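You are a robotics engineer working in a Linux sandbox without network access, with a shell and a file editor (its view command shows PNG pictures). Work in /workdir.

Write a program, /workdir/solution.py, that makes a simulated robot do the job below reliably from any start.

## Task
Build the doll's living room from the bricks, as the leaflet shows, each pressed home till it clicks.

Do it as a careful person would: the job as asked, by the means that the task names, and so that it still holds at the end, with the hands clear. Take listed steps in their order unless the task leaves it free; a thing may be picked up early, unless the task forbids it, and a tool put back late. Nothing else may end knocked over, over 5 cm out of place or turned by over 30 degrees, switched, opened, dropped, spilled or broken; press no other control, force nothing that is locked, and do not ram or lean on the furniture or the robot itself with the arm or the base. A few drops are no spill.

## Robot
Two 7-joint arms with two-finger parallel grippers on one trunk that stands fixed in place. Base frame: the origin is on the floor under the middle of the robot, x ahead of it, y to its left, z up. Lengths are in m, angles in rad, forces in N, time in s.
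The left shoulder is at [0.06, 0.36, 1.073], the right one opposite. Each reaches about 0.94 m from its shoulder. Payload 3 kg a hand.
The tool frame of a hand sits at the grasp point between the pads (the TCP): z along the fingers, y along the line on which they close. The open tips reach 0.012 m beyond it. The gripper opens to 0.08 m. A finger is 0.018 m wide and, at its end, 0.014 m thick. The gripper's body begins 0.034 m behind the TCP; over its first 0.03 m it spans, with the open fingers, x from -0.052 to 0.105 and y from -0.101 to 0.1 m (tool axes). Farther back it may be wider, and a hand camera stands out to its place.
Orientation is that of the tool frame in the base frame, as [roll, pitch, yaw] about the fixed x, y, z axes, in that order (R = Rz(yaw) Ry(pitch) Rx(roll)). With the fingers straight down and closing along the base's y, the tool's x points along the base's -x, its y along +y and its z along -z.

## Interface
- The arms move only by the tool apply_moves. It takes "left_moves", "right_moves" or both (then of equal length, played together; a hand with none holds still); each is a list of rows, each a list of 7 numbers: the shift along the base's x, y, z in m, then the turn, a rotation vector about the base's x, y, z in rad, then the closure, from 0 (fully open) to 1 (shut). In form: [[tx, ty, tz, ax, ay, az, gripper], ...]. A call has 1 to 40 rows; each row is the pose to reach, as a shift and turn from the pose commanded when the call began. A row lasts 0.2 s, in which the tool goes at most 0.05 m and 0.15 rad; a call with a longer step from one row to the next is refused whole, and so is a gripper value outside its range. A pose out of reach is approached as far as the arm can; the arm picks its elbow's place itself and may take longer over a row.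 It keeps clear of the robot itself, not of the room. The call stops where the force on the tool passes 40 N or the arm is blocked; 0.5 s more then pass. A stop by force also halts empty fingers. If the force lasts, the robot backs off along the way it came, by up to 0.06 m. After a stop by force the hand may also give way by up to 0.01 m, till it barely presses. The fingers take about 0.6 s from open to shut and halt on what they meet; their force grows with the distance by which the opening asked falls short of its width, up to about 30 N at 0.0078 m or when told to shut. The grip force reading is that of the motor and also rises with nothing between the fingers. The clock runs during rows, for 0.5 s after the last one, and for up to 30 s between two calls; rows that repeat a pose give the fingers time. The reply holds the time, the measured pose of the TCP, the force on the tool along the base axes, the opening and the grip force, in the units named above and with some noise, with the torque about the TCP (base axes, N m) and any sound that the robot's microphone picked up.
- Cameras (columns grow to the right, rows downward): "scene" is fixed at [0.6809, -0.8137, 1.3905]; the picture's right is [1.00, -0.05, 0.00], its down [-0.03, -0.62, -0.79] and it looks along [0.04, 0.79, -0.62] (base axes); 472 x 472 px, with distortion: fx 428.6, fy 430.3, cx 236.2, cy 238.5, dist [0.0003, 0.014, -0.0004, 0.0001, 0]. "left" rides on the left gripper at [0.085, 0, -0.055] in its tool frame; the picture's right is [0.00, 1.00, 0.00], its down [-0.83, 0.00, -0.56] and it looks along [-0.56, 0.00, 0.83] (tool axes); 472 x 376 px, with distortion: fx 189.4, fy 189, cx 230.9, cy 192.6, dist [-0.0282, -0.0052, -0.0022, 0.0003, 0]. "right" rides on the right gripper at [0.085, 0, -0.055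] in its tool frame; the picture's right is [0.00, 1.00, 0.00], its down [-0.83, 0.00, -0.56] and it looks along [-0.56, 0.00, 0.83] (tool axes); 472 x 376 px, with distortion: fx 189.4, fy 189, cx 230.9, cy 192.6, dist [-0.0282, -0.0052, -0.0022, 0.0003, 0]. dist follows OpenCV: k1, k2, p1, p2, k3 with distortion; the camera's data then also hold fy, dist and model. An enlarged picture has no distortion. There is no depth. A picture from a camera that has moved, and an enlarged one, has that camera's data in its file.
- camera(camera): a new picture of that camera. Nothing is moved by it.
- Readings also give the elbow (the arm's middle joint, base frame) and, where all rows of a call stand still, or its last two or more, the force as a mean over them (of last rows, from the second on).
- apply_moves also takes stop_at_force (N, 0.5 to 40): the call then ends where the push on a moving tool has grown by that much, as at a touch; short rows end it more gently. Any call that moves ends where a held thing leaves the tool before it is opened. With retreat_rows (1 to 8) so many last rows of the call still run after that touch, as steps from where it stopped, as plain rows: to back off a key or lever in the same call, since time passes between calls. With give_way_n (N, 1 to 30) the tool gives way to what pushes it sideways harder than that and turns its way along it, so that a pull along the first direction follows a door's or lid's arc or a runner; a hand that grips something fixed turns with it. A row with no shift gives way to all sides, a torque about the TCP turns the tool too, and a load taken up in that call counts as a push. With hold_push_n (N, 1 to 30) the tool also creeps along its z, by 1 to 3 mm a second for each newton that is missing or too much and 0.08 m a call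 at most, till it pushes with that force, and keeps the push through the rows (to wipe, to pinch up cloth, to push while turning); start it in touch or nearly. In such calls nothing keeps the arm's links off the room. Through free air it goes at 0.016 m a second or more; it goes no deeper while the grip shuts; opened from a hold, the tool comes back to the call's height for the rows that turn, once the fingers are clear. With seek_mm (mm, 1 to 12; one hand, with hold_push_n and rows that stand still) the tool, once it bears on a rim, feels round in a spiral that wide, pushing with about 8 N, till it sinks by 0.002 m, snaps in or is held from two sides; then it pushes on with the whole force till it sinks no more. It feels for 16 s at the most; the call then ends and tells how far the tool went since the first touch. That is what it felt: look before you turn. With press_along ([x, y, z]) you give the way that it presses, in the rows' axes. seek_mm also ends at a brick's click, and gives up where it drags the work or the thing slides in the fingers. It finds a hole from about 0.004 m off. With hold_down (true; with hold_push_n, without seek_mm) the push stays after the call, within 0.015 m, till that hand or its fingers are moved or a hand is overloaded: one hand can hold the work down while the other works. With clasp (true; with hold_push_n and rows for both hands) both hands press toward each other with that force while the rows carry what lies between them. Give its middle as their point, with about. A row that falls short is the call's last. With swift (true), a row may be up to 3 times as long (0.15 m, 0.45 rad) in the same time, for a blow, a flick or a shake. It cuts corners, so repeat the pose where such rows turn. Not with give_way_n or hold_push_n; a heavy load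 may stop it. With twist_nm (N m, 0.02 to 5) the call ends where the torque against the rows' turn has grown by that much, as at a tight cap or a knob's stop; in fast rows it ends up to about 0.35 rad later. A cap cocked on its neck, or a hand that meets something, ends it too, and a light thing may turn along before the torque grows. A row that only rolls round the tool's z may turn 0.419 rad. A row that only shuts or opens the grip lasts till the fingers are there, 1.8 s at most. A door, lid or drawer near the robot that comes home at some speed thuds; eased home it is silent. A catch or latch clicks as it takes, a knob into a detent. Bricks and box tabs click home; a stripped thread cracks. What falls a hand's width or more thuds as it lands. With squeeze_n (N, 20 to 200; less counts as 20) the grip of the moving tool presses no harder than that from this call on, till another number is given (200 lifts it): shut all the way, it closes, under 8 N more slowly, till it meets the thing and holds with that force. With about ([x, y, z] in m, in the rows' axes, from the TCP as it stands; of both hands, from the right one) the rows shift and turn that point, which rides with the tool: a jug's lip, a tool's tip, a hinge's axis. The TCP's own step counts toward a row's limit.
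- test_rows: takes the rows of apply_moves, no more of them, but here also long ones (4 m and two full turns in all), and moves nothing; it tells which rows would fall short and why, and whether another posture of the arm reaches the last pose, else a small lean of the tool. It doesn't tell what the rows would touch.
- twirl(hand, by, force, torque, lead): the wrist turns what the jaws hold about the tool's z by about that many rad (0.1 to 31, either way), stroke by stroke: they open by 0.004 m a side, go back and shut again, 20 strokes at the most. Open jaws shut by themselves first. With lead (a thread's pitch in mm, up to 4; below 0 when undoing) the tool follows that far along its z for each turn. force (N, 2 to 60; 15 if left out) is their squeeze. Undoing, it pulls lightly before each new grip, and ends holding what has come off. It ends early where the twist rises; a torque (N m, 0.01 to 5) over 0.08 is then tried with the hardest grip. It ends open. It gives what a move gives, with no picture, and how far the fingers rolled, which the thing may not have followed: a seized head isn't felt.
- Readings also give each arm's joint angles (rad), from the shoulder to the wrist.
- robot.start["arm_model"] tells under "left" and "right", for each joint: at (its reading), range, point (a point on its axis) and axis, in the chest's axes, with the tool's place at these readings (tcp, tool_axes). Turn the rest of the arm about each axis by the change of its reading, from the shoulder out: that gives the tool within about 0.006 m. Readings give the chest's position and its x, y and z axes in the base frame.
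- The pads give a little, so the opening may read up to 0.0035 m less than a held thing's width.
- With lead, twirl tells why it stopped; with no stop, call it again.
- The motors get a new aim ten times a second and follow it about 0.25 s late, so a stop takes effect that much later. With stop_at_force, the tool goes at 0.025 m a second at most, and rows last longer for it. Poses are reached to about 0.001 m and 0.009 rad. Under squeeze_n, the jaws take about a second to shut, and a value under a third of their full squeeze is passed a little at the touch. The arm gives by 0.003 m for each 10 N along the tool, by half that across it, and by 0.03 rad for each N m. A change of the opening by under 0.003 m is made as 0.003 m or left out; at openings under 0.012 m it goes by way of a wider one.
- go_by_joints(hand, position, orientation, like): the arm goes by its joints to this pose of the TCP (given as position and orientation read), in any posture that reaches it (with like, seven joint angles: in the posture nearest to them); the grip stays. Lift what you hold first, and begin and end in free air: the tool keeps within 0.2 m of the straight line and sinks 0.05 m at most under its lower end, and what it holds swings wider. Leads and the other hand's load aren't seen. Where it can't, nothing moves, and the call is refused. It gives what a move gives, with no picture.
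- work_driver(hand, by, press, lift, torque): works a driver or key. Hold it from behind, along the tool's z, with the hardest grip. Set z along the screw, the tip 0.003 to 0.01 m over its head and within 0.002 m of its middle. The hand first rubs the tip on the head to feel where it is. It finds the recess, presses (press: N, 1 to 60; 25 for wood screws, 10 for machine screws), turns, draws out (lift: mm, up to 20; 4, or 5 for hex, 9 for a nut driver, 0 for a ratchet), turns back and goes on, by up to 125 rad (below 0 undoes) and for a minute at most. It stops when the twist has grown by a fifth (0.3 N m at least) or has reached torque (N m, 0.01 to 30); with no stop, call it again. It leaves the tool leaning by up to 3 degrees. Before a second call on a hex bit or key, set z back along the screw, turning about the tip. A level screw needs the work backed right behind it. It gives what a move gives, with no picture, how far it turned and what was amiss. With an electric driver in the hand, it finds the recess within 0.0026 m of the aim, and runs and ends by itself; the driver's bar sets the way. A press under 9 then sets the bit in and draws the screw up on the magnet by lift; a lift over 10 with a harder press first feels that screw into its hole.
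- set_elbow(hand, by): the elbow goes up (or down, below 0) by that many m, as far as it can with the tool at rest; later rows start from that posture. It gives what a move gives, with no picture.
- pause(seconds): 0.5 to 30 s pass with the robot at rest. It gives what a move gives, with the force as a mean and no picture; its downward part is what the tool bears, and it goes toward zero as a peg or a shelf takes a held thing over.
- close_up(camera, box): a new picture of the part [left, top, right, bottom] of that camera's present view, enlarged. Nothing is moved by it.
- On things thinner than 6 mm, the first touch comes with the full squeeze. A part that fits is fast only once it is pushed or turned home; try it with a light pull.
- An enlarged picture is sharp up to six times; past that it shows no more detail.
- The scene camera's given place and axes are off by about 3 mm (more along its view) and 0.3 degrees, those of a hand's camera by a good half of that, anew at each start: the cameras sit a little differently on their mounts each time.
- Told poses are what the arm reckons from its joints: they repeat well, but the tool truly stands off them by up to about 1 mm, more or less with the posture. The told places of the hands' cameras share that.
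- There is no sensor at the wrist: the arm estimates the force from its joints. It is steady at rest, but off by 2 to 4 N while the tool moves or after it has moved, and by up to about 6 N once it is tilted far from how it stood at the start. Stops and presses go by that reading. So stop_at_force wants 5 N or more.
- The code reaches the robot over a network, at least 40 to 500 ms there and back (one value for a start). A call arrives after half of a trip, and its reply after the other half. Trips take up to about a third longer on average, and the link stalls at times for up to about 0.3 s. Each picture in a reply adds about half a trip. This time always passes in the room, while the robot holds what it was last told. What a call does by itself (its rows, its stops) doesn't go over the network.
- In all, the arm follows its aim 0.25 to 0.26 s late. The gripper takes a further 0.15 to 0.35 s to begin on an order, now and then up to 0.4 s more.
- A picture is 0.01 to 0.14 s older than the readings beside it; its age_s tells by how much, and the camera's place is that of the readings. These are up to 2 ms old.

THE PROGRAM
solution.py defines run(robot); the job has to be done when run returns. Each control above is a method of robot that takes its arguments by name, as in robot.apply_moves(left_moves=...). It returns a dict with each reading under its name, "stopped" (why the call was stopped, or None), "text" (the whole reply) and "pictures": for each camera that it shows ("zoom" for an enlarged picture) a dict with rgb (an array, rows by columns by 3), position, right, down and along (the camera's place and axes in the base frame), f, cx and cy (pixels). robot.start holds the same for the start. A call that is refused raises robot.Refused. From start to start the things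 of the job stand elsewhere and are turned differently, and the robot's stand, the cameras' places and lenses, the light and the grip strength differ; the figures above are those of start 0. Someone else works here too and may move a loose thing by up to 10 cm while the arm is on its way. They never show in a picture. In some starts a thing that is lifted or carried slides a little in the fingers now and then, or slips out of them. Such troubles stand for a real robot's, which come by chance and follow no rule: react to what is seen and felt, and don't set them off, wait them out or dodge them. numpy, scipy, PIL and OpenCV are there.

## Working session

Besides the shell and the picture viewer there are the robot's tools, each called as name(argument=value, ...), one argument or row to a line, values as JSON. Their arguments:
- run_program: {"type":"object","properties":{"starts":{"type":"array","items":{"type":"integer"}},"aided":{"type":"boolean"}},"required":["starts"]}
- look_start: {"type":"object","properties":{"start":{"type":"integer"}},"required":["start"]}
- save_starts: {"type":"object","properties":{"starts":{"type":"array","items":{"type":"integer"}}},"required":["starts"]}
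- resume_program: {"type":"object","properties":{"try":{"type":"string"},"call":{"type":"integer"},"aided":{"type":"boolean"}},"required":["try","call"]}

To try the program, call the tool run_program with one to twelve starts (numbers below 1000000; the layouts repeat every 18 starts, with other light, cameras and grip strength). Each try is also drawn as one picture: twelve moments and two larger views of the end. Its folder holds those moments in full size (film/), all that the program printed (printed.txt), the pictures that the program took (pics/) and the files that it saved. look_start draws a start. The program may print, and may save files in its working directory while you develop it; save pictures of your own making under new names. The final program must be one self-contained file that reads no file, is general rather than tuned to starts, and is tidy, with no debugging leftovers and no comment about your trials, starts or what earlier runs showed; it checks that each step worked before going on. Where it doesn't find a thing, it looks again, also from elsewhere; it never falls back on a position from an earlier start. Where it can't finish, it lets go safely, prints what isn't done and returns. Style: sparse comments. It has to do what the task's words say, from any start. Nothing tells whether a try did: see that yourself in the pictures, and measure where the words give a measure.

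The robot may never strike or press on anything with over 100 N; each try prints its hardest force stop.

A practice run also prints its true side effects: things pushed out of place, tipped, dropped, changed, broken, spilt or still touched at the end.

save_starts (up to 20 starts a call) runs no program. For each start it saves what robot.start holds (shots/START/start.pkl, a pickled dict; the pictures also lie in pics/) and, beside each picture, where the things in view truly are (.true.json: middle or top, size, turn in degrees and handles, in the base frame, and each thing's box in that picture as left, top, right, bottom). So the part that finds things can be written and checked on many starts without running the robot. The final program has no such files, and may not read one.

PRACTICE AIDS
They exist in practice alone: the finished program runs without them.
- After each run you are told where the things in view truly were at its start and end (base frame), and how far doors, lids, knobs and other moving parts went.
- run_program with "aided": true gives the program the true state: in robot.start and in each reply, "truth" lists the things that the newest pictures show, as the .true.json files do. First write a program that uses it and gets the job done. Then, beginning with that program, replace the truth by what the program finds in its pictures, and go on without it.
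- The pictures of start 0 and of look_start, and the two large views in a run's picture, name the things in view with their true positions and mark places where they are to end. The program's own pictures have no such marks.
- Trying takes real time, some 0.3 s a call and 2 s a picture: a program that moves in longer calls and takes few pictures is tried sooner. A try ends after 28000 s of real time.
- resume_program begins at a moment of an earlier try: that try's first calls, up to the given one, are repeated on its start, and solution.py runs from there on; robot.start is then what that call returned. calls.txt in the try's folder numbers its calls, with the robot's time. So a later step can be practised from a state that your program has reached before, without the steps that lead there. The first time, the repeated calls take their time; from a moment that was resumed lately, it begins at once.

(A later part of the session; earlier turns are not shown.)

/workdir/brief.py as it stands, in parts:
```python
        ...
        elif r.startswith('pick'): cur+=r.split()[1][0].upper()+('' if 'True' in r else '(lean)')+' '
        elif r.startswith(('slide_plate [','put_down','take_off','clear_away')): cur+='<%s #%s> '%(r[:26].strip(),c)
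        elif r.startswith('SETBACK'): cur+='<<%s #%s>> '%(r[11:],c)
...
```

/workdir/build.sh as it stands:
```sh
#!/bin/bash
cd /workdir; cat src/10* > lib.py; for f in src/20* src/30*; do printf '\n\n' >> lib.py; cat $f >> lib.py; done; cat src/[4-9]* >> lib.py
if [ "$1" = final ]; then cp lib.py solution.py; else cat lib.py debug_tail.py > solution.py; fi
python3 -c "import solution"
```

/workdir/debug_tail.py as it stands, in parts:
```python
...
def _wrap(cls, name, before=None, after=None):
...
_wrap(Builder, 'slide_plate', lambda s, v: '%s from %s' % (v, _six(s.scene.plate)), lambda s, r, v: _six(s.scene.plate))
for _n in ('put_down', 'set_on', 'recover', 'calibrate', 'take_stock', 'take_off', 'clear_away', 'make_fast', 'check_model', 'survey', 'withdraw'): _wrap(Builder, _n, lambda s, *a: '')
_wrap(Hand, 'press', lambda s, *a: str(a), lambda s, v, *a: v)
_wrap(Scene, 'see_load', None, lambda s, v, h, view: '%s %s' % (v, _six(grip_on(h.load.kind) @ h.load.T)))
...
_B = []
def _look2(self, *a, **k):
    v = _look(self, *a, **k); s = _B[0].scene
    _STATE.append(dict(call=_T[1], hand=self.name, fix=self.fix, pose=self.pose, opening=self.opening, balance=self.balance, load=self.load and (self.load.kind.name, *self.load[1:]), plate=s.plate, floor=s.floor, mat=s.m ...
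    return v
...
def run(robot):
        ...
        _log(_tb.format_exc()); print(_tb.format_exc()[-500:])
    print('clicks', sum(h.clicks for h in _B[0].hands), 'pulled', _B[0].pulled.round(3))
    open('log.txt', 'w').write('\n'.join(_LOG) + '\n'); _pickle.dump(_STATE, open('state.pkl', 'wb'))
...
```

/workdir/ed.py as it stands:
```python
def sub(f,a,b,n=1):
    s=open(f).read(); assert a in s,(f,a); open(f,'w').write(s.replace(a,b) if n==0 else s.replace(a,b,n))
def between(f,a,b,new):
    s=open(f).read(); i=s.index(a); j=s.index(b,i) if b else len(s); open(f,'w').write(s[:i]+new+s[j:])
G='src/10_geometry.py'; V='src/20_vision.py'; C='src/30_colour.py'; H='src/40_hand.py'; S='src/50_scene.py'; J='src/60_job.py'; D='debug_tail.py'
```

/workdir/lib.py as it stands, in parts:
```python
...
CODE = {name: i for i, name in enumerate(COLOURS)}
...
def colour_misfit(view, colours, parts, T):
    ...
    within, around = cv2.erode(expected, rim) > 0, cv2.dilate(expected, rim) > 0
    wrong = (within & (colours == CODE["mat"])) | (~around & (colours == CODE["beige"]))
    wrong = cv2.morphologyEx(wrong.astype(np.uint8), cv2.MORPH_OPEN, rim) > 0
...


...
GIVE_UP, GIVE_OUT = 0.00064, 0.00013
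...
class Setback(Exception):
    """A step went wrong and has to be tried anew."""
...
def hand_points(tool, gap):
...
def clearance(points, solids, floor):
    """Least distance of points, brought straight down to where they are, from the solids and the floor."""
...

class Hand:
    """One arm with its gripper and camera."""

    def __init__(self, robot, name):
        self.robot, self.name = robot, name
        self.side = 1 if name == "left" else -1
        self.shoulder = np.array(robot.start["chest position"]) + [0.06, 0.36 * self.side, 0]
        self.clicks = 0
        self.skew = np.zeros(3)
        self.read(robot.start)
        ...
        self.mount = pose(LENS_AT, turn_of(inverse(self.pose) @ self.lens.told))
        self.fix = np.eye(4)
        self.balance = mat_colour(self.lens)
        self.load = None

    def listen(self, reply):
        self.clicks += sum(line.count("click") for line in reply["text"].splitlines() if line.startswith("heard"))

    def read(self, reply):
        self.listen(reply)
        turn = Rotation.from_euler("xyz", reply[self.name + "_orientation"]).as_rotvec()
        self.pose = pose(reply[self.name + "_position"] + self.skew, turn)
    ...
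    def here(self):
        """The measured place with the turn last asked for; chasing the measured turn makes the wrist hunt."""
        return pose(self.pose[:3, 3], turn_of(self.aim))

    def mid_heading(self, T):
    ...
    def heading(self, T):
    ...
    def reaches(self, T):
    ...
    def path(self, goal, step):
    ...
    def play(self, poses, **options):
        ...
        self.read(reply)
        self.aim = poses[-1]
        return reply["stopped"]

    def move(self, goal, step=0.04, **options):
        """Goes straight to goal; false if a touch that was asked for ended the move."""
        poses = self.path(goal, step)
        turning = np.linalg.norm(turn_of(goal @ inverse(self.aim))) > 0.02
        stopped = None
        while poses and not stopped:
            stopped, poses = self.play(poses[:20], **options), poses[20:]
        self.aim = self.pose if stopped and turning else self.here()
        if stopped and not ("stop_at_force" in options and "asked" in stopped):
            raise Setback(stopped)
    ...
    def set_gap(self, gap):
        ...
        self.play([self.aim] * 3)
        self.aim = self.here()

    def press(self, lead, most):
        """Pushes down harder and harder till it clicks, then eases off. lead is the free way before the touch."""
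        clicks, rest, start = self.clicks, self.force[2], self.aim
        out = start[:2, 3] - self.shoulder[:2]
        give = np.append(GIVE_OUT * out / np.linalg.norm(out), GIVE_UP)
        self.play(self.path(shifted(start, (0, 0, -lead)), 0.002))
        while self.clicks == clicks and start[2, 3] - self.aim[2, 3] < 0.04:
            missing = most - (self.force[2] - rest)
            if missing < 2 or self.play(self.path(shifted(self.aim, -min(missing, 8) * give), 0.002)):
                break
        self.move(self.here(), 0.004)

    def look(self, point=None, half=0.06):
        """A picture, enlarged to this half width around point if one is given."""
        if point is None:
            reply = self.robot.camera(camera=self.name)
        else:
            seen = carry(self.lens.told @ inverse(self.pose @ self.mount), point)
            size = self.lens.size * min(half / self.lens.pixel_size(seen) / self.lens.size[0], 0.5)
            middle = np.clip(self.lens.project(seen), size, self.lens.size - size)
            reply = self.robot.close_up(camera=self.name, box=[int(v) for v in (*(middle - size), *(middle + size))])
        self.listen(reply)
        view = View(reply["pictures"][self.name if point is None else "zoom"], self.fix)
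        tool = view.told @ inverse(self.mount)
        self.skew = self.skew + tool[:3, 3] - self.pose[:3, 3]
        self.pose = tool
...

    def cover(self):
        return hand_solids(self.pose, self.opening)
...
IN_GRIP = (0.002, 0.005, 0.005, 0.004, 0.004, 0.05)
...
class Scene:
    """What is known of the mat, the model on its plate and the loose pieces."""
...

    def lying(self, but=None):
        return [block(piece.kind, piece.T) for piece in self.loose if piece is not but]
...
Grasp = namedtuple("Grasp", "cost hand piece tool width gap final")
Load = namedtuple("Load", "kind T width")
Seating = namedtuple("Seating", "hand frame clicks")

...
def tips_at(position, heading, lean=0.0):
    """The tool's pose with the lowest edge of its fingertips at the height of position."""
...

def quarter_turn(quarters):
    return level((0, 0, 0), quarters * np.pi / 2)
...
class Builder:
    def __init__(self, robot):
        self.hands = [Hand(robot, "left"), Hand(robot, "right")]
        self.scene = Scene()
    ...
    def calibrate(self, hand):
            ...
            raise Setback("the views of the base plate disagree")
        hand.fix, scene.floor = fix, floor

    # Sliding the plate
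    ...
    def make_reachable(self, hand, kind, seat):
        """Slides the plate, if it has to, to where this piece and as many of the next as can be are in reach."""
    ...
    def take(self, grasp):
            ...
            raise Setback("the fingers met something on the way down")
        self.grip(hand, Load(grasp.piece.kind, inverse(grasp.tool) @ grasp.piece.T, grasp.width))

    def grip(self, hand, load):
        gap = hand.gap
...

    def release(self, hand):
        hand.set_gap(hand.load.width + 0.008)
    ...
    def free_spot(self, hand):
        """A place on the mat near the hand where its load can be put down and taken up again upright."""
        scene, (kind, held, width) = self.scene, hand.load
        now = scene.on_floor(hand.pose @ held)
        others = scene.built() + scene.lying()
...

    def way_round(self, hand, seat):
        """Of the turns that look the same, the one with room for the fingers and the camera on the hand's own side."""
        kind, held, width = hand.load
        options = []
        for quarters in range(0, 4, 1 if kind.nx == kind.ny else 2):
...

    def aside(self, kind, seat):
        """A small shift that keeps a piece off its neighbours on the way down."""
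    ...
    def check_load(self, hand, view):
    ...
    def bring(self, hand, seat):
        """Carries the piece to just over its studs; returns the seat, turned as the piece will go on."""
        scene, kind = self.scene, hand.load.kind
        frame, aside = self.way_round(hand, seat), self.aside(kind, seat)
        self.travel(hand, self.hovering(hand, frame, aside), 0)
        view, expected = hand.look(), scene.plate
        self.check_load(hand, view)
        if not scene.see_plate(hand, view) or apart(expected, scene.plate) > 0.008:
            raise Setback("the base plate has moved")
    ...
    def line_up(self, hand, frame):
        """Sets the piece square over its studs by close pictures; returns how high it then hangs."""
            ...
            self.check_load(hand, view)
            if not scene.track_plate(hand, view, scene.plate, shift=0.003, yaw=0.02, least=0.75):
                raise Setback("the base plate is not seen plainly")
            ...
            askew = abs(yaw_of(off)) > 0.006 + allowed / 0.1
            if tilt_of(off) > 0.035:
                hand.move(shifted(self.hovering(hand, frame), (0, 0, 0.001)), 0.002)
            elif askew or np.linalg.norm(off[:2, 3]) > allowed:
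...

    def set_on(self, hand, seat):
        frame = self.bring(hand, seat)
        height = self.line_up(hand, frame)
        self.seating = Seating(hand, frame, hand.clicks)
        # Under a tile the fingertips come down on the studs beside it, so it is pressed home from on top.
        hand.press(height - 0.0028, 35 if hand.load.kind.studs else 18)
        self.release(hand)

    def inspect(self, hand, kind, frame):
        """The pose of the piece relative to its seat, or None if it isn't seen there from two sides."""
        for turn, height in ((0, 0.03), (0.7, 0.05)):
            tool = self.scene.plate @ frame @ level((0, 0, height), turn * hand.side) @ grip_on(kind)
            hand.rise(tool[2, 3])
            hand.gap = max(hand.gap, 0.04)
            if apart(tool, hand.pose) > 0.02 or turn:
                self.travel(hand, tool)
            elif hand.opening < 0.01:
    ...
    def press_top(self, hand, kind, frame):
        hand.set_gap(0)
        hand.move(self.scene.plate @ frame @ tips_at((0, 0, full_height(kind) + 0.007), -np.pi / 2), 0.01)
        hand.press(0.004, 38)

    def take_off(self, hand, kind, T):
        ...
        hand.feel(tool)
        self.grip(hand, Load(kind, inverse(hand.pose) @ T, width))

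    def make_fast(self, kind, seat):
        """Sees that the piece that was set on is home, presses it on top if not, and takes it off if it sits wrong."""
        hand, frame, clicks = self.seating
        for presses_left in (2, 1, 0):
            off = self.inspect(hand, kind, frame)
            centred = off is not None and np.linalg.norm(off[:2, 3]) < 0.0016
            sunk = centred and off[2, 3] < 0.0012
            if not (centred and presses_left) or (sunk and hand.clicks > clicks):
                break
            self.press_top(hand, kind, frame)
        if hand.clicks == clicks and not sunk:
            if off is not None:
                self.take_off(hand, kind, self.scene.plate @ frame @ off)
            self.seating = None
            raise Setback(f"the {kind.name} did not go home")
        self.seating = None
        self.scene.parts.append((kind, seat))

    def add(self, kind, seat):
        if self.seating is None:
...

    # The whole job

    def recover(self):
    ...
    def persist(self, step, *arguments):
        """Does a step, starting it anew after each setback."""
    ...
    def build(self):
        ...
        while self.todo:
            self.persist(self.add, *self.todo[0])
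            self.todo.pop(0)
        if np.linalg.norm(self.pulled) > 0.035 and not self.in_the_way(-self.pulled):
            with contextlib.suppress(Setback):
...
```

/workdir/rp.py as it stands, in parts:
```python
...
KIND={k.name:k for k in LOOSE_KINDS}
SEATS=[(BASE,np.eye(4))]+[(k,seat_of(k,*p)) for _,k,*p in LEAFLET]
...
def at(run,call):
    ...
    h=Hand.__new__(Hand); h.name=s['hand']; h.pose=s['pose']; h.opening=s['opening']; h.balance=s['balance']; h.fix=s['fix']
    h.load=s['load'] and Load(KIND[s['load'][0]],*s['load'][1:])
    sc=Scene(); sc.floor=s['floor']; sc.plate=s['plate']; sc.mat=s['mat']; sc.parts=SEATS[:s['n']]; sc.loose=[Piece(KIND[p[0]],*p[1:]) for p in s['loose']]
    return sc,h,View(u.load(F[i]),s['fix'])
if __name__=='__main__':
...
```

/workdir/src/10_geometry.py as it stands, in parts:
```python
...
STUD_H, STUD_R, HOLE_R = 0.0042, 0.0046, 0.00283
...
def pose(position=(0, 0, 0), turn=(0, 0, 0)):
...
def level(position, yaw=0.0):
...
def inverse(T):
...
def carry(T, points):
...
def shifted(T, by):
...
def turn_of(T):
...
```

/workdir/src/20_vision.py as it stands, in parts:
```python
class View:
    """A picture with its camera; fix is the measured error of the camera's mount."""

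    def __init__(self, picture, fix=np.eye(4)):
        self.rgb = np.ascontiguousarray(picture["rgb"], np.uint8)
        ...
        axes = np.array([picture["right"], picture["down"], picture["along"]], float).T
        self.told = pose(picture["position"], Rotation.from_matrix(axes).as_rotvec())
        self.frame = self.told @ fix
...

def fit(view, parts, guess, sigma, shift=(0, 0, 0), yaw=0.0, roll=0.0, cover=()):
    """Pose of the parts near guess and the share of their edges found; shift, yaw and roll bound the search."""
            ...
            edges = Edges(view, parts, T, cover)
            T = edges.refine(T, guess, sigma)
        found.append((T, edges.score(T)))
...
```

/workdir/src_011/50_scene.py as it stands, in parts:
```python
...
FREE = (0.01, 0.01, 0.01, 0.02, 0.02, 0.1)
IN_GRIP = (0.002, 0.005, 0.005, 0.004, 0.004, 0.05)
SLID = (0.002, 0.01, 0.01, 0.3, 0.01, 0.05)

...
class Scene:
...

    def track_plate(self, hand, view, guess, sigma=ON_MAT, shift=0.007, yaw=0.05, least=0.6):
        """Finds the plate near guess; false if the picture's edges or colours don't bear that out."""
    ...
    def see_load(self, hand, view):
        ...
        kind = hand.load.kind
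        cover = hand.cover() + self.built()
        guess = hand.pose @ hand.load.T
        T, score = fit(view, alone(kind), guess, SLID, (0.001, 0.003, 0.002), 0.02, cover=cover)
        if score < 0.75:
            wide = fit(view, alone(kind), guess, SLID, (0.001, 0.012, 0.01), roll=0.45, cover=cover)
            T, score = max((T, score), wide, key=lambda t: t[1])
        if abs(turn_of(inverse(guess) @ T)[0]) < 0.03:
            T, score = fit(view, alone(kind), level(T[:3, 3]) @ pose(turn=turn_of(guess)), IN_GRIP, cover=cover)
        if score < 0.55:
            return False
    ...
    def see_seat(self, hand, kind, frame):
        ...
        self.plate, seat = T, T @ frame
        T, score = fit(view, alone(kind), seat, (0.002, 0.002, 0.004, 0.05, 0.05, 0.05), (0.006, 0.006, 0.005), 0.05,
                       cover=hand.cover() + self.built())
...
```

View /workdir/v/a.png

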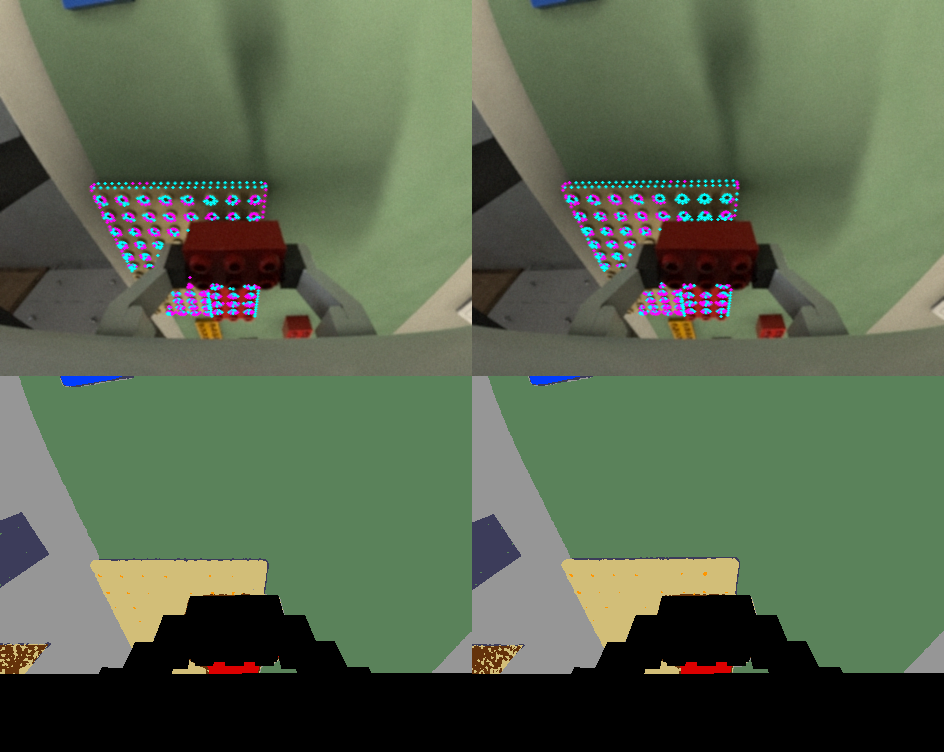

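```bash
cd /workdir && python3 - <<'E'
from ed import *
# colour
sub(C,'''    wrong = (within & (colours == CODE["mat"])) | (~around & (colours == CODE["beige"]))''','''    tinted = cv2.dilate(np.isin(expected, (CODE["green"], CODE["white"])).astype(np.uint8), rim) > 0
    wrong = (within & ~tinted & (colours == CODE["mat"])) | (~around & (colours == CODE["beige"]))''')
# vision: lift
sub(V,'''    """A picture with its camera; fix is the measured error of the camera's mount."""

    def __init__(self, picture, fix=np.eye(4)):''','''    """A picture with its camera; fix is the measured error of the camera's mount, lift that of the arm's height."""

    def __init__(self, picture, fix=np.eye(4), lift=0.0):''')
sub(V,'''pose(picture["position"], Rotation''','''pose(np.add(picture["position"], (0, 0, lift)), Rotation''')
# hand
sub(H,'''class Hand:
    """One arm with its gripper and camera."""

    def __init__(self, robot, name):
        self.robot, self.name = robot, name''','''class Ear:
    """Counts the pieces that are fast: one more for each click, one less for each pop."""

    def __init__(self):
        self.fast = 0

    def listen(self, reply):
        heard = " ".join(line for line in reply["text"].splitlines() if line.startswith("heard"))
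        self.fast += heard.count("click") - heard.count("pop")


class Hand:
    """One arm with its gripper and camera."""

    def __init__(self, robot, name, ear):
        self.robot, self.name, self.ear = robot, name, ear''')
sub(H,"        self.clicks = 0\n","")
sub(H,"        self.fix = np.eye(4)\n","        self.fix, self.lift = np.eye(4), 0.0\n")
between(H,"    def listen(self, reply):\n        self.clicks","    def read","")
sub(H,"    def read(self, reply):\n        self.listen(reply)","    def read(self, reply):\n        self.ear.listen(reply)")
sub(H,'''        return pose(self.pose[:3, 3], turn_of(self.aim))
''','''        astray = np.linalg.norm(turn_of(self.pose @ inverse(self.aim))) > 0.02
        return pose(self.pose[:3, 3], turn_of(self.pose if astray else self.aim))
''')
sub(H,"        self.aim = poses[-1]\n",'        self.aim = self.pose if reply["stopped"] else poses[-1]\n')
sub(H,'''        poses = self.path(goal, step)
        turning = np.linalg.norm(turn_of(goal @ inverse(self.aim))) > 0.02
        stopped = None
''','''        poses, stopped = self.path(goal, step), None
''')
sub(H,"        self.aim = self.pose if stopped and turning else self.here()\n","        self.aim = self.here()\n")
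between(H,"    def press(self, lead, most):","    def look(",'''    def press(self, lead, most):
        """Goes down by lead, pushes harder and harder till it clicks, and eases off; true if the push made it sink."""
        fast, rest, start = self.ear.fast, self.force[2], self.aim
        out = start[:2, 3] - self.shoulder[:2]
        give = np.append(GIVE_OUT * out / np.linalg.norm(out), GIVE_UP)
        stopped = lead > 0 and self.play(self.path(shifted(start, (0, 0, -lead)), 0.002))
        touch = self.pose[2, 3]
        while not stopped and self.ear.fast == fast and start[2, 3] - self.aim[2, 3] < 0.04:
            missing = most - (self.force[2] - rest)
            if missing < 2:
                break
            stopped = self.play(self.path(shifted(self.aim, -min(missing, 8) * give), 0.002))
        sank = touch - self.pose[2, 3] > 0.0006
        if not stopped:
            self.move(self.here(), 0.004)
        return sank

    def seek(self):
        """Feels round for the studs with the held piece; true if it has found them."""
        before = self.pose[2, 3]
        stopped = self.play([self.aim] * 3, seek_mm=2.5, hold_push_n=18, press_along=[0, 0, -1])
        self.aim = self.pose
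        return before - self.pose[2, 3] > 0.0008 or "sank" in (stopped or "")

''')
sub(H,'''        self.listen(reply)
        view = View(reply["pictures"][self.name if point is None else "zoom"], self.fix)''','''        self.ear.listen(reply)
        view = View(reply["pictures"][self.name if point is None else "zoom"], self.fix, self.lift)''')
sub(H,'''    def cover(self):''','''    def adjust(self, fix, lift):
        self.fix, self.lift = fix, self.lift + lift
        self.skew = self.skew + (0, 0, lift)
        self.pose, self.aim = (shifted(T, (0, 0, lift)) for T in (self.pose, self.aim))

    def cover(self):''')
# scene
sub(S,"IN_GRIP = (0.002, 0.005, 0.005, 0.004, 0.004, 0.05)\n","AS_GRIPPED = (0.002, 0.0008, 0.0006, 0.004, 0.004, 0.05)\nSHIFTED = (0.002, 0.005, 0.005, 0.004, 0.004, 0.05)\n")
sub(S,"yaw=0.05, least=0.6","yaw=0.05, least=0.5")
between(S,"        if abs(turn_of(inverse(guess) @ T)[0]) < 0.03:","        if score < 0.55:",'''        gripped = hand.pose @ hand.load.gripped
        ray = (T[:3, 3] - view.eye) / np.linalg.norm(T[:3, 3] - view.eye)
        if abs(turn_of(inverse(gripped) @ T)[0]) < 0.03:
            # One picture tells distance poorly, so unless the piece has slid the grip itself counts too.
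            slid = np.linalg.norm(np.cross((T - gripped)[:3, 3], ray)) > 0.0017
            start = pose(T[:3, 3], turn_of(gripped))
            T, score = fit(view, alone(kind), start, SHIFTED if slid else AS_GRIPPED, cover=cover, prior=None if slid else gripped)
''')
sub(V,"yaw=0.0, roll=0.0, cover=()):","yaw=0.0, roll=0.0, cover=(), prior=None):")
sub(V,"T = edges.refine(T, guess, sigma)","T = edges.refine(T, guess if prior is None else prior, sigma)")
between(S,"        T, score = fit(view, alone(kind), seat, (0.002",None,'''        cover = hand.cover() + self.built()
        T, score = fit(view, alone(kind), seat, (0.002, 0.002, 0.004, 0.05, 0.05, 0.05), (0.006, 0.006, 0.005), 0.05, cover=cover)
        return inverse(seat) @ T if score > 0.62 else None
''')
# job
sub(J,'''Load = namedtuple("Load", "kind T width")
Seating = namedtuple("Seating", "hand frame clicks")''','''# T is how the piece sits in the fingers now, gripped how it sat when it was taken.
Load = namedtuple("Load", "kind T width gripped")
Seating = namedtuple("Seating", "hand frame fast")''')
sub(J,'''        self.hands = [Hand(robot, "left"), Hand(robot, "right")]''','''        self.ear = Ear()
        self.hands = [Hand(robot, "left", self.ear), Hand(robot, "right", self.ear)]''')
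sub(J,"        hand.fix, scene.floor = fix, floor\n","        hand.adjust(fix, scene.floor - floor)\n")
sub(J,"        self.grip(hand, Load(grasp.piece.kind, inverse(grasp.tool) @ grasp.piece.T, grasp.width))","        self.grip(hand, grasp.piece.kind, grasp.piece.T, grasp.width)")
between(J,"    def grip(self, hand, load):","    def release",'''    def grip(self, hand, kind, T, width):
        gap = hand.gap
        hand.set_gap(0)
        if not -0.004 < hand.opening - width < 0.002:
            hand.set_gap(gap)
            raise Setback(f"the grip on the {kind.name} missed")
        held = inverse(hand.pose) @ T
        held[1, 3] = 0
        hand.load = Load(kind, held, width, held)

''')
sub(J,"scene, (kind, held, width) = self.scene, hand.load\n","scene, (kind, held, width, _) = self.scene, hand.load\n")
sub(J,"        kind, held, width = hand.load\n","        kind, held, width, _ = hand.load\n")
sub(J,"        self.grip(hand, Load(kind, inverse(hand.pose) @ T, width))","        self.grip(hand, kind, T, width)")
sub(J,'''        view, expected = hand.look(), scene.plate
        self.check_load(hand, view)
        if not scene.see_plate(hand, view) or apart(expected, scene.plate) > 0.008:''','''        view = hand.look((scene.plate @ frame)[:3, 3], 0.11)
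        self.check_load(hand, view)
        if not scene.track_plate(hand, view, scene.plate, least=0.6):''')
sub(J,'''            if tilt_of(off) > 0.035:
''','''            if tilt_of(off) > 0.012 + allowed / 0.06:
                hand.aim = hand.pose
''')
sub(J,"least=0.75):","least=0.68):")
between(J,"    def set_on(self, hand, seat):","    def inspect(",'''    def set_on(self, hand, seat):
        """Puts the piece on its studs and presses; it is let go only once it has entered them."""
        frame, kind = self.bring(hand, seat), hand.load.kind
        height = self.line_up(hand, frame)
        fast = self.ear.fast
        entered = hand.press(height - 0.0028, 17) or self.ear.fast > fast or hand.seek()
        self.seating = Seating(hand, frame, fast)
        # Beside a tile the fingertips come down on studs, so it is pressed home from on top.
        if self.ear.fast == fast and kind.studs:
            entered |= hand.press(0, 33)
        if self.ear.fast == fast and not entered:
            self.seating = None
            raise Setback(f"the {kind.name} does not go onto its studs")
        self.release(hand)

''')
sub(J,"hand.press(0.004, 38)","hand.press(0.004, 34)")
between(J,"    def make_fast(self, kind, seat):","    def add(",'''    def make_fast(self, kind, seat):
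        """Sees that the piece that was set on is home, presses it on top if not, and takes it off if it sits wrong."""
        hand, frame, fast = self.seating
        for presses_left in (2, 1, 0):
            off = self.inspect(hand, kind, frame)
            centred = off is not None and np.linalg.norm(off[:2, 3]) < 0.002
            sunk = centred and off[2, 3] < 0.0014 and tilt_of(off) < 0.045
            if not (centred and presses_left) or (sunk and self.ear.fast > fast):
                break
            self.press_top(hand, kind, frame)
        if self.ear.fast <= fast and not sunk:
            if off is not None:
                self.take_off(hand, kind, self.scene.plate @ frame @ off)
            self.seating = None
            raise Setback(f"the {kind.name} did not go home")
        self.seating = None
        self.scene.parts.append((kind, seat))

''')
sub(D,"sum(h.clicks for h in _B[0].hands)","_B[0].ear.fast")
sub(D,"_wrap(Hand, 'press',","_wrap(Hand, 'seek', lambda s: '', lambda s, v: v)\n_wrap(Hand, 'press',")
sub(D,"fix=self.fix,","fix=self.fix, lift=self.lift,")
sub('rp.py',"View(u.load(F[i]),s['fix'])","View(u.load(F[i]),s['fix'],s.get('lift',0))")
sub('rp.py',"Load(KIND[s['load'][0]],*s['load'][1:])","Load(KIND[s['load'][0]],*(s['load'][1:]+s['load'][1:2])[:3])")
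E
./build.sh && sed -n '/def see_load/,/return True/p' src/50_scene.py
```

```text
    def see_load(self, hand, view):
        """Measures how the held piece sits in the fingers; false if it isn't seen there."""
        kind = hand.load.kind
        cover = hand.cover() + self.built()
        guess = hand.pose @ hand.load.T
        T, score = fit(view, alone(kind), guess, SLID, (0.001, 0.003, 0.002), 0.02, cover=cover)
        if score < 0.75:
            wide = fit(view, alone(kind), guess, SLID, (0.001, 0.012, 0.01), roll=0.45, cover=cover)
            T, score = max((T, score), wide, key=lambda t: t[1])
        gripped = hand.pose @ hand.load.gripped
        ray = (T[:3, 3] - view.eye) / np.linalg.norm(T[:3, 3] - view.eye)
        if abs(turn_of(inverse(gripped) @ T)[0]) < 0.03:
            # One picture tells distance poorly, so unless the piece has slid the grip itself counts too.
            slid = np.linalg.norm(np.cross((T - gripped)[:3, 3], ray)) > 0.0017
            start = pose(T[:3, 3], turn_of(gripped))
            T, score = fit(view, alone(kind), start, SHIFTED if slid else AS_GRIPPED, cover=cover, prior=None if slid else gripped)
        if score < 0.55:
            return False
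        hand.load = hand.load._replace(T=inverse(hand.pose) @ T)
        return True
```

```bash
cd /workdir && python3 - <<'E'
from ed import *
sub(J,"held = inverse(hand.pose) @ T\n        held[1, 3] = 0","held = inverse(hand.here()) @ level(T[:3, 3], yaw_of(T))\n        held[1, 3] = 0")
sub(J,'''        fast = self.ear.fast
        entered = hand.press(height - 0.0028, 17) or self.ear.fast > fast or hand.seek()
        self.seating = Seating(hand, frame, fast)
''','''        fast = self.ear.fast
        self.seating = Seating(hand, frame, fast)
        entered = hand.press(height - 0.0028, 17) or self.ear.fast > fast or hand.seek()
''')
between(J,"    def way_round(self, hand, seat):","    def aside(",'''    def way_round(self, hand, kind, seat, tool, gap):
        """Of the turns that look the same, the one with room for the tool and the camera on the hand's own side."""
        options = []
        for quarters in range(0, 4, 1 if kind.nx == kind.ny else 2):
            turned = seat @ quarter_turn(quarters)
            there = self.scene.plate @ shifted(turned, (0, 0, STUD_H)) @ tool
            room = clearance(hand_points(there, gap), self.scene.built() + self.scene.lying(), -1)
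            turn = abs(hand.heading(there) + hand.side * np.pi / 2)
            options.append((turn + 10 * (room < 0.001) + 20 * (not hand.reaches(there)), turned))
        return min(options, key=lambda option: option[0])[1]

''')
sub(J,'''        scene, kind = self.scene, hand.load.kind
        frame, aside = self.way_round(hand, seat), self.aside(kind, seat)''','''        scene, (kind, held, width, _) = self.scene, hand.load
        frame, aside = self.way_round(hand, kind, seat, inverse(held), width + 0.008), self.aside(kind, seat)''')
sub(J,"self.scene.plate @ frame @ tips_at((0, 0, full_height(kind) + 0.007), -np.pi / 2), 0.01)","shifted(self.scene.plate @ frame @ tips_on(kind), (0, 0, 0.007)), 0.01)")
sub(J,'''def quarter_turn(''','''def tips_on(kind):
    return tips_at((0, 0, full_height(kind)), -np.pi / 2)


def quarter_turn(''')
sub(J,'''    # The whole job
''','''    def reopen(self, kind, seat):
        """Puts a built piece back on the list, as one that has just been set on."""
        hand = self.hands[0 if seat[1, 3] > 0 else 1]
        self.make_reachable(hand, kind, seat)
        self.scene.parts = [part for part in self.scene.parts if part[1] is not seat]
        self.todo.insert(0, (kind, seat))
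        self.seating = Seating(hand, self.way_round(hand, kind, seat, tips_on(kind), 0), self.ear.fast)

    def add_next(self):
        self.persist(self.add, *self.todo[0])
        self.todo.pop(0)

    def mend(self):
        """If fewer pieces are fast than are built, presses on the topmost, the latest first, till that is made good."""
        for part in reversed(self.scene.topmost()):
            if self.ear.fast < len(self.scene.parts) - 1:
                self.persist(self.reopen, *part)
                self.add_next()
        self.ear.fast = len(self.scene.parts) - 1

    # The whole job
''')
sub(J,'''            self.persist(self.add, *self.todo[0])
            self.todo.pop(0)
        if np''','''            self.add_next()
            self.mend()
        if np''')
sub(S,'''    def lying(self''','''    def topmost(self):
        """The built pieces whose middle nothing stands on."""
        solids = self.built(np.eye(4))
        return [(kind, frame) for kind, frame in self.parts[1:]
                if clearance(carry(frame, [(0, 0, full_height(kind) + 0.001)]), solids, -1) > 0]

    def lying(self''')
sub(D,"for _n in ('put_down',","for _n in ('reopen', 'put_down',")
sub('brief.py',"'take_off','clear_away')","'take_off','clear_away','reopen','seek =>')")
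E
./build.sh; python3 - <<'E'
from rp import *
sc=Scene(); sc.parts=SEATS
print([(k.name,(f[:3,3]*1000).round()) for k,f in sc.topmost()])
E
rm /tmp/cases.pkl; python3 t13.py
```

```text
[('white tile', array([32., 16., 26.])), ('white tile', array([ 32., -16.,  26.])), ('blue tile', array([ 32., -48.,  26.])), ('blue tile', array([32., 48., 26.])), ('red 1x4 brick', array([ 56., -32.,  26.])), ('red 1x4 brick', array([56., 32., 26.])), ('red 2x3 brick', array([40., 80., 26.])), ('red 2x3 brick', array([ 40., -80.,  26.])), ('orange 2x6 plate', array([-32.,  16.,  26.])), ('pink round plate', array([-48., -80.,  45.]))]
red 2x3 brick          42 err -0.12 +- 0.25 (was -0.20 +- 0.26)  x -0.06 +- 0.27 y 0.01 +- 0.34
red 1x4 brick S        14 err -1.02 +- 0.37 (was -1.11 +- 0.32)  x 0.06 +- 0.23 y 0.26 +- 0.35
brown 2x2 brick        4 err -0.89 +- 0.67 (was -1.02 +- 0.66)  x 0.03 +- 0.37 y -0.03 +- 0.36
white 2x2 brick        8 err 0.03 +- 0.24 (was -0.04 +- 0.18)  x 0.09 +- 0.27 y 0.02 +- 0.29
orange 2x6 plate       4 err -0.48 +- 0.23 (was -0.62 +- 0.25)  x 0.04 +- 0.43 y -0.11 +- 0.19
green round brick      4 err -0.23 +- 0.64 (was -0.32 +- 0.54)  x 0.09 +- 0.28 y 0.11 +- 0.14
red 2x3 brick S        2 err -0.12 +- 0.19 (was -0.30 +- 0.28)  x 0.12 +- 0.28 y -0.04 +- 0.95
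red 1x4 brick          6 err 0.05 +- 0.14 (was -0.04 +- 0.16)  x 0.06 +- 0.28 y 0.23 +- 0.25
```

```bash
cd /workdir && python3 - <<'E'
from ed import *
sub(S,"AS_GRIPPED = (0.002, 0.0008, 0.0006, 0.004, 0.004, 0.05)\nSHIFTED = (0.002, 0.005, 0.005, 0.004, 0.004, 0.05)\n","IN_GRIP = (0.002, 0.002, 0.0015, 0.004, 0.004, 0.05)\n")
between(S,"        gripped = hand.pose @ hand.load.gripped","        if score < 0.55:",'''        moved = inverse(guess) @ T
        if abs(turn_of(moved)[0]) < 0.03:
            # One picture tells distance poorly, so unless the piece has slid what was known counts too.
            start = pose(T[:3, 3], turn_of(guess))
            T, score = fit(view, alone(kind), start, IN_GRIP, cover=cover, prior=start if score > 0.8 and np.linalg.norm(moved[:3, 3]) > 0.003 else guess)
''')
sub(J,'''# T is how the piece sits in the fingers now, gripped how it sat when it was taken.
Load = namedtuple("Load", "kind T width gripped")''','''Load = namedtuple("Load", "kind T width")''')
sub(J,"Load(kind, held, width, held)","Load(kind, held, width)")
sub(J,"(kind, held, width, _)","(kind, held, width)",0)
sub('rp.py',"*(s['load'][1:]+s['load'][1:2])[:3])","*s['load'][1:3])")
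sub(S,"prior=start if score > 0.8 and np.linalg.norm(moved[:3, 3]) > 0.003 else guess)","prior=start if slid else guess)")
sub(S,"            start = pose(T[:3, 3], turn_of(guess))\n","            start, slid = pose(T[:3, 3], turn_of(guess)), np.linalg.norm(moved[:3, 3]) > 0.003\n")
E
./build.sh; rm /tmp/cases.pkl; python3 t13.py; python3 bench.py 011_start104 011_start101 2>&1 | tail -8
```

```text
red 2x3 brick          42 err -0.07 +- 0.25 (was -0.20 +- 0.26)  x -0.06 +- 0.27 y 0.01 +- 0.37
red 1x4 brick S        14 err -0.61 +- 0.40 (was -1.11 +- 0.32)  x 0.03 +- 0.22 y 1.00 +- 0.68
brown 2x2 brick        4 err -0.80 +- 0.67 (was -1.02 +- 0.66)  x 0.03 +- 0.37 y -0.17 +- 0.37
white 2x2 brick        8 err 0.09 +- 0.23 (was -0.04 +- 0.18)  x 0.09 +- 0.27 y 0.02 +- 0.35
orange 2x6 plate       4 err -0.45 +- 0.24 (was -0.62 +- 0.25)  x 0.04 +- 0.43 y -0.15 +- 0.21
green round brick      4 err -0.10 +- 0.60 (was -0.32 +- 0.54)  x 0.08 +- 0.28 y 0.29 +- 0.07
red 2x3 brick S        2 err -0.06 +- 0.20 (was -0.30 +- 0.28)  x 0.11 +- 0.28 y -0.06 +- 1.04
red 1x4 brick          6 err 0.11 +- 0.15 (was -0.04 +- 0.16)  x 0.06 +- 0.28 y 0.30 +- 0.28
011_start101 #240 ['white 2x2 brick [ 0.678 -0.219] s0.43 0/5', 'white tile [ 0.828 -0.309] s0.78 0/0']
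011_start101 #275 ['blue tile [0.699 0.243] s0.98 2/7']
011_start101 #616 ['red 1x4 brick [0.703 0.245] s0.95 4/13']
011_start101 #679 ['red 2x3 brick [0.825 0.408] s0.91 1/2']
011_start101 #799 ['white 2x2 brick [0.836 0.35 ] s0.93 1/4']
011_start101 #968 ['pink round plate [0.719 0.256] s0.91 1/13']
011_start101 #988 ['pink round plate [0.731 0.254] s0.91 1/8']
70 222 1.0054881266185216
```

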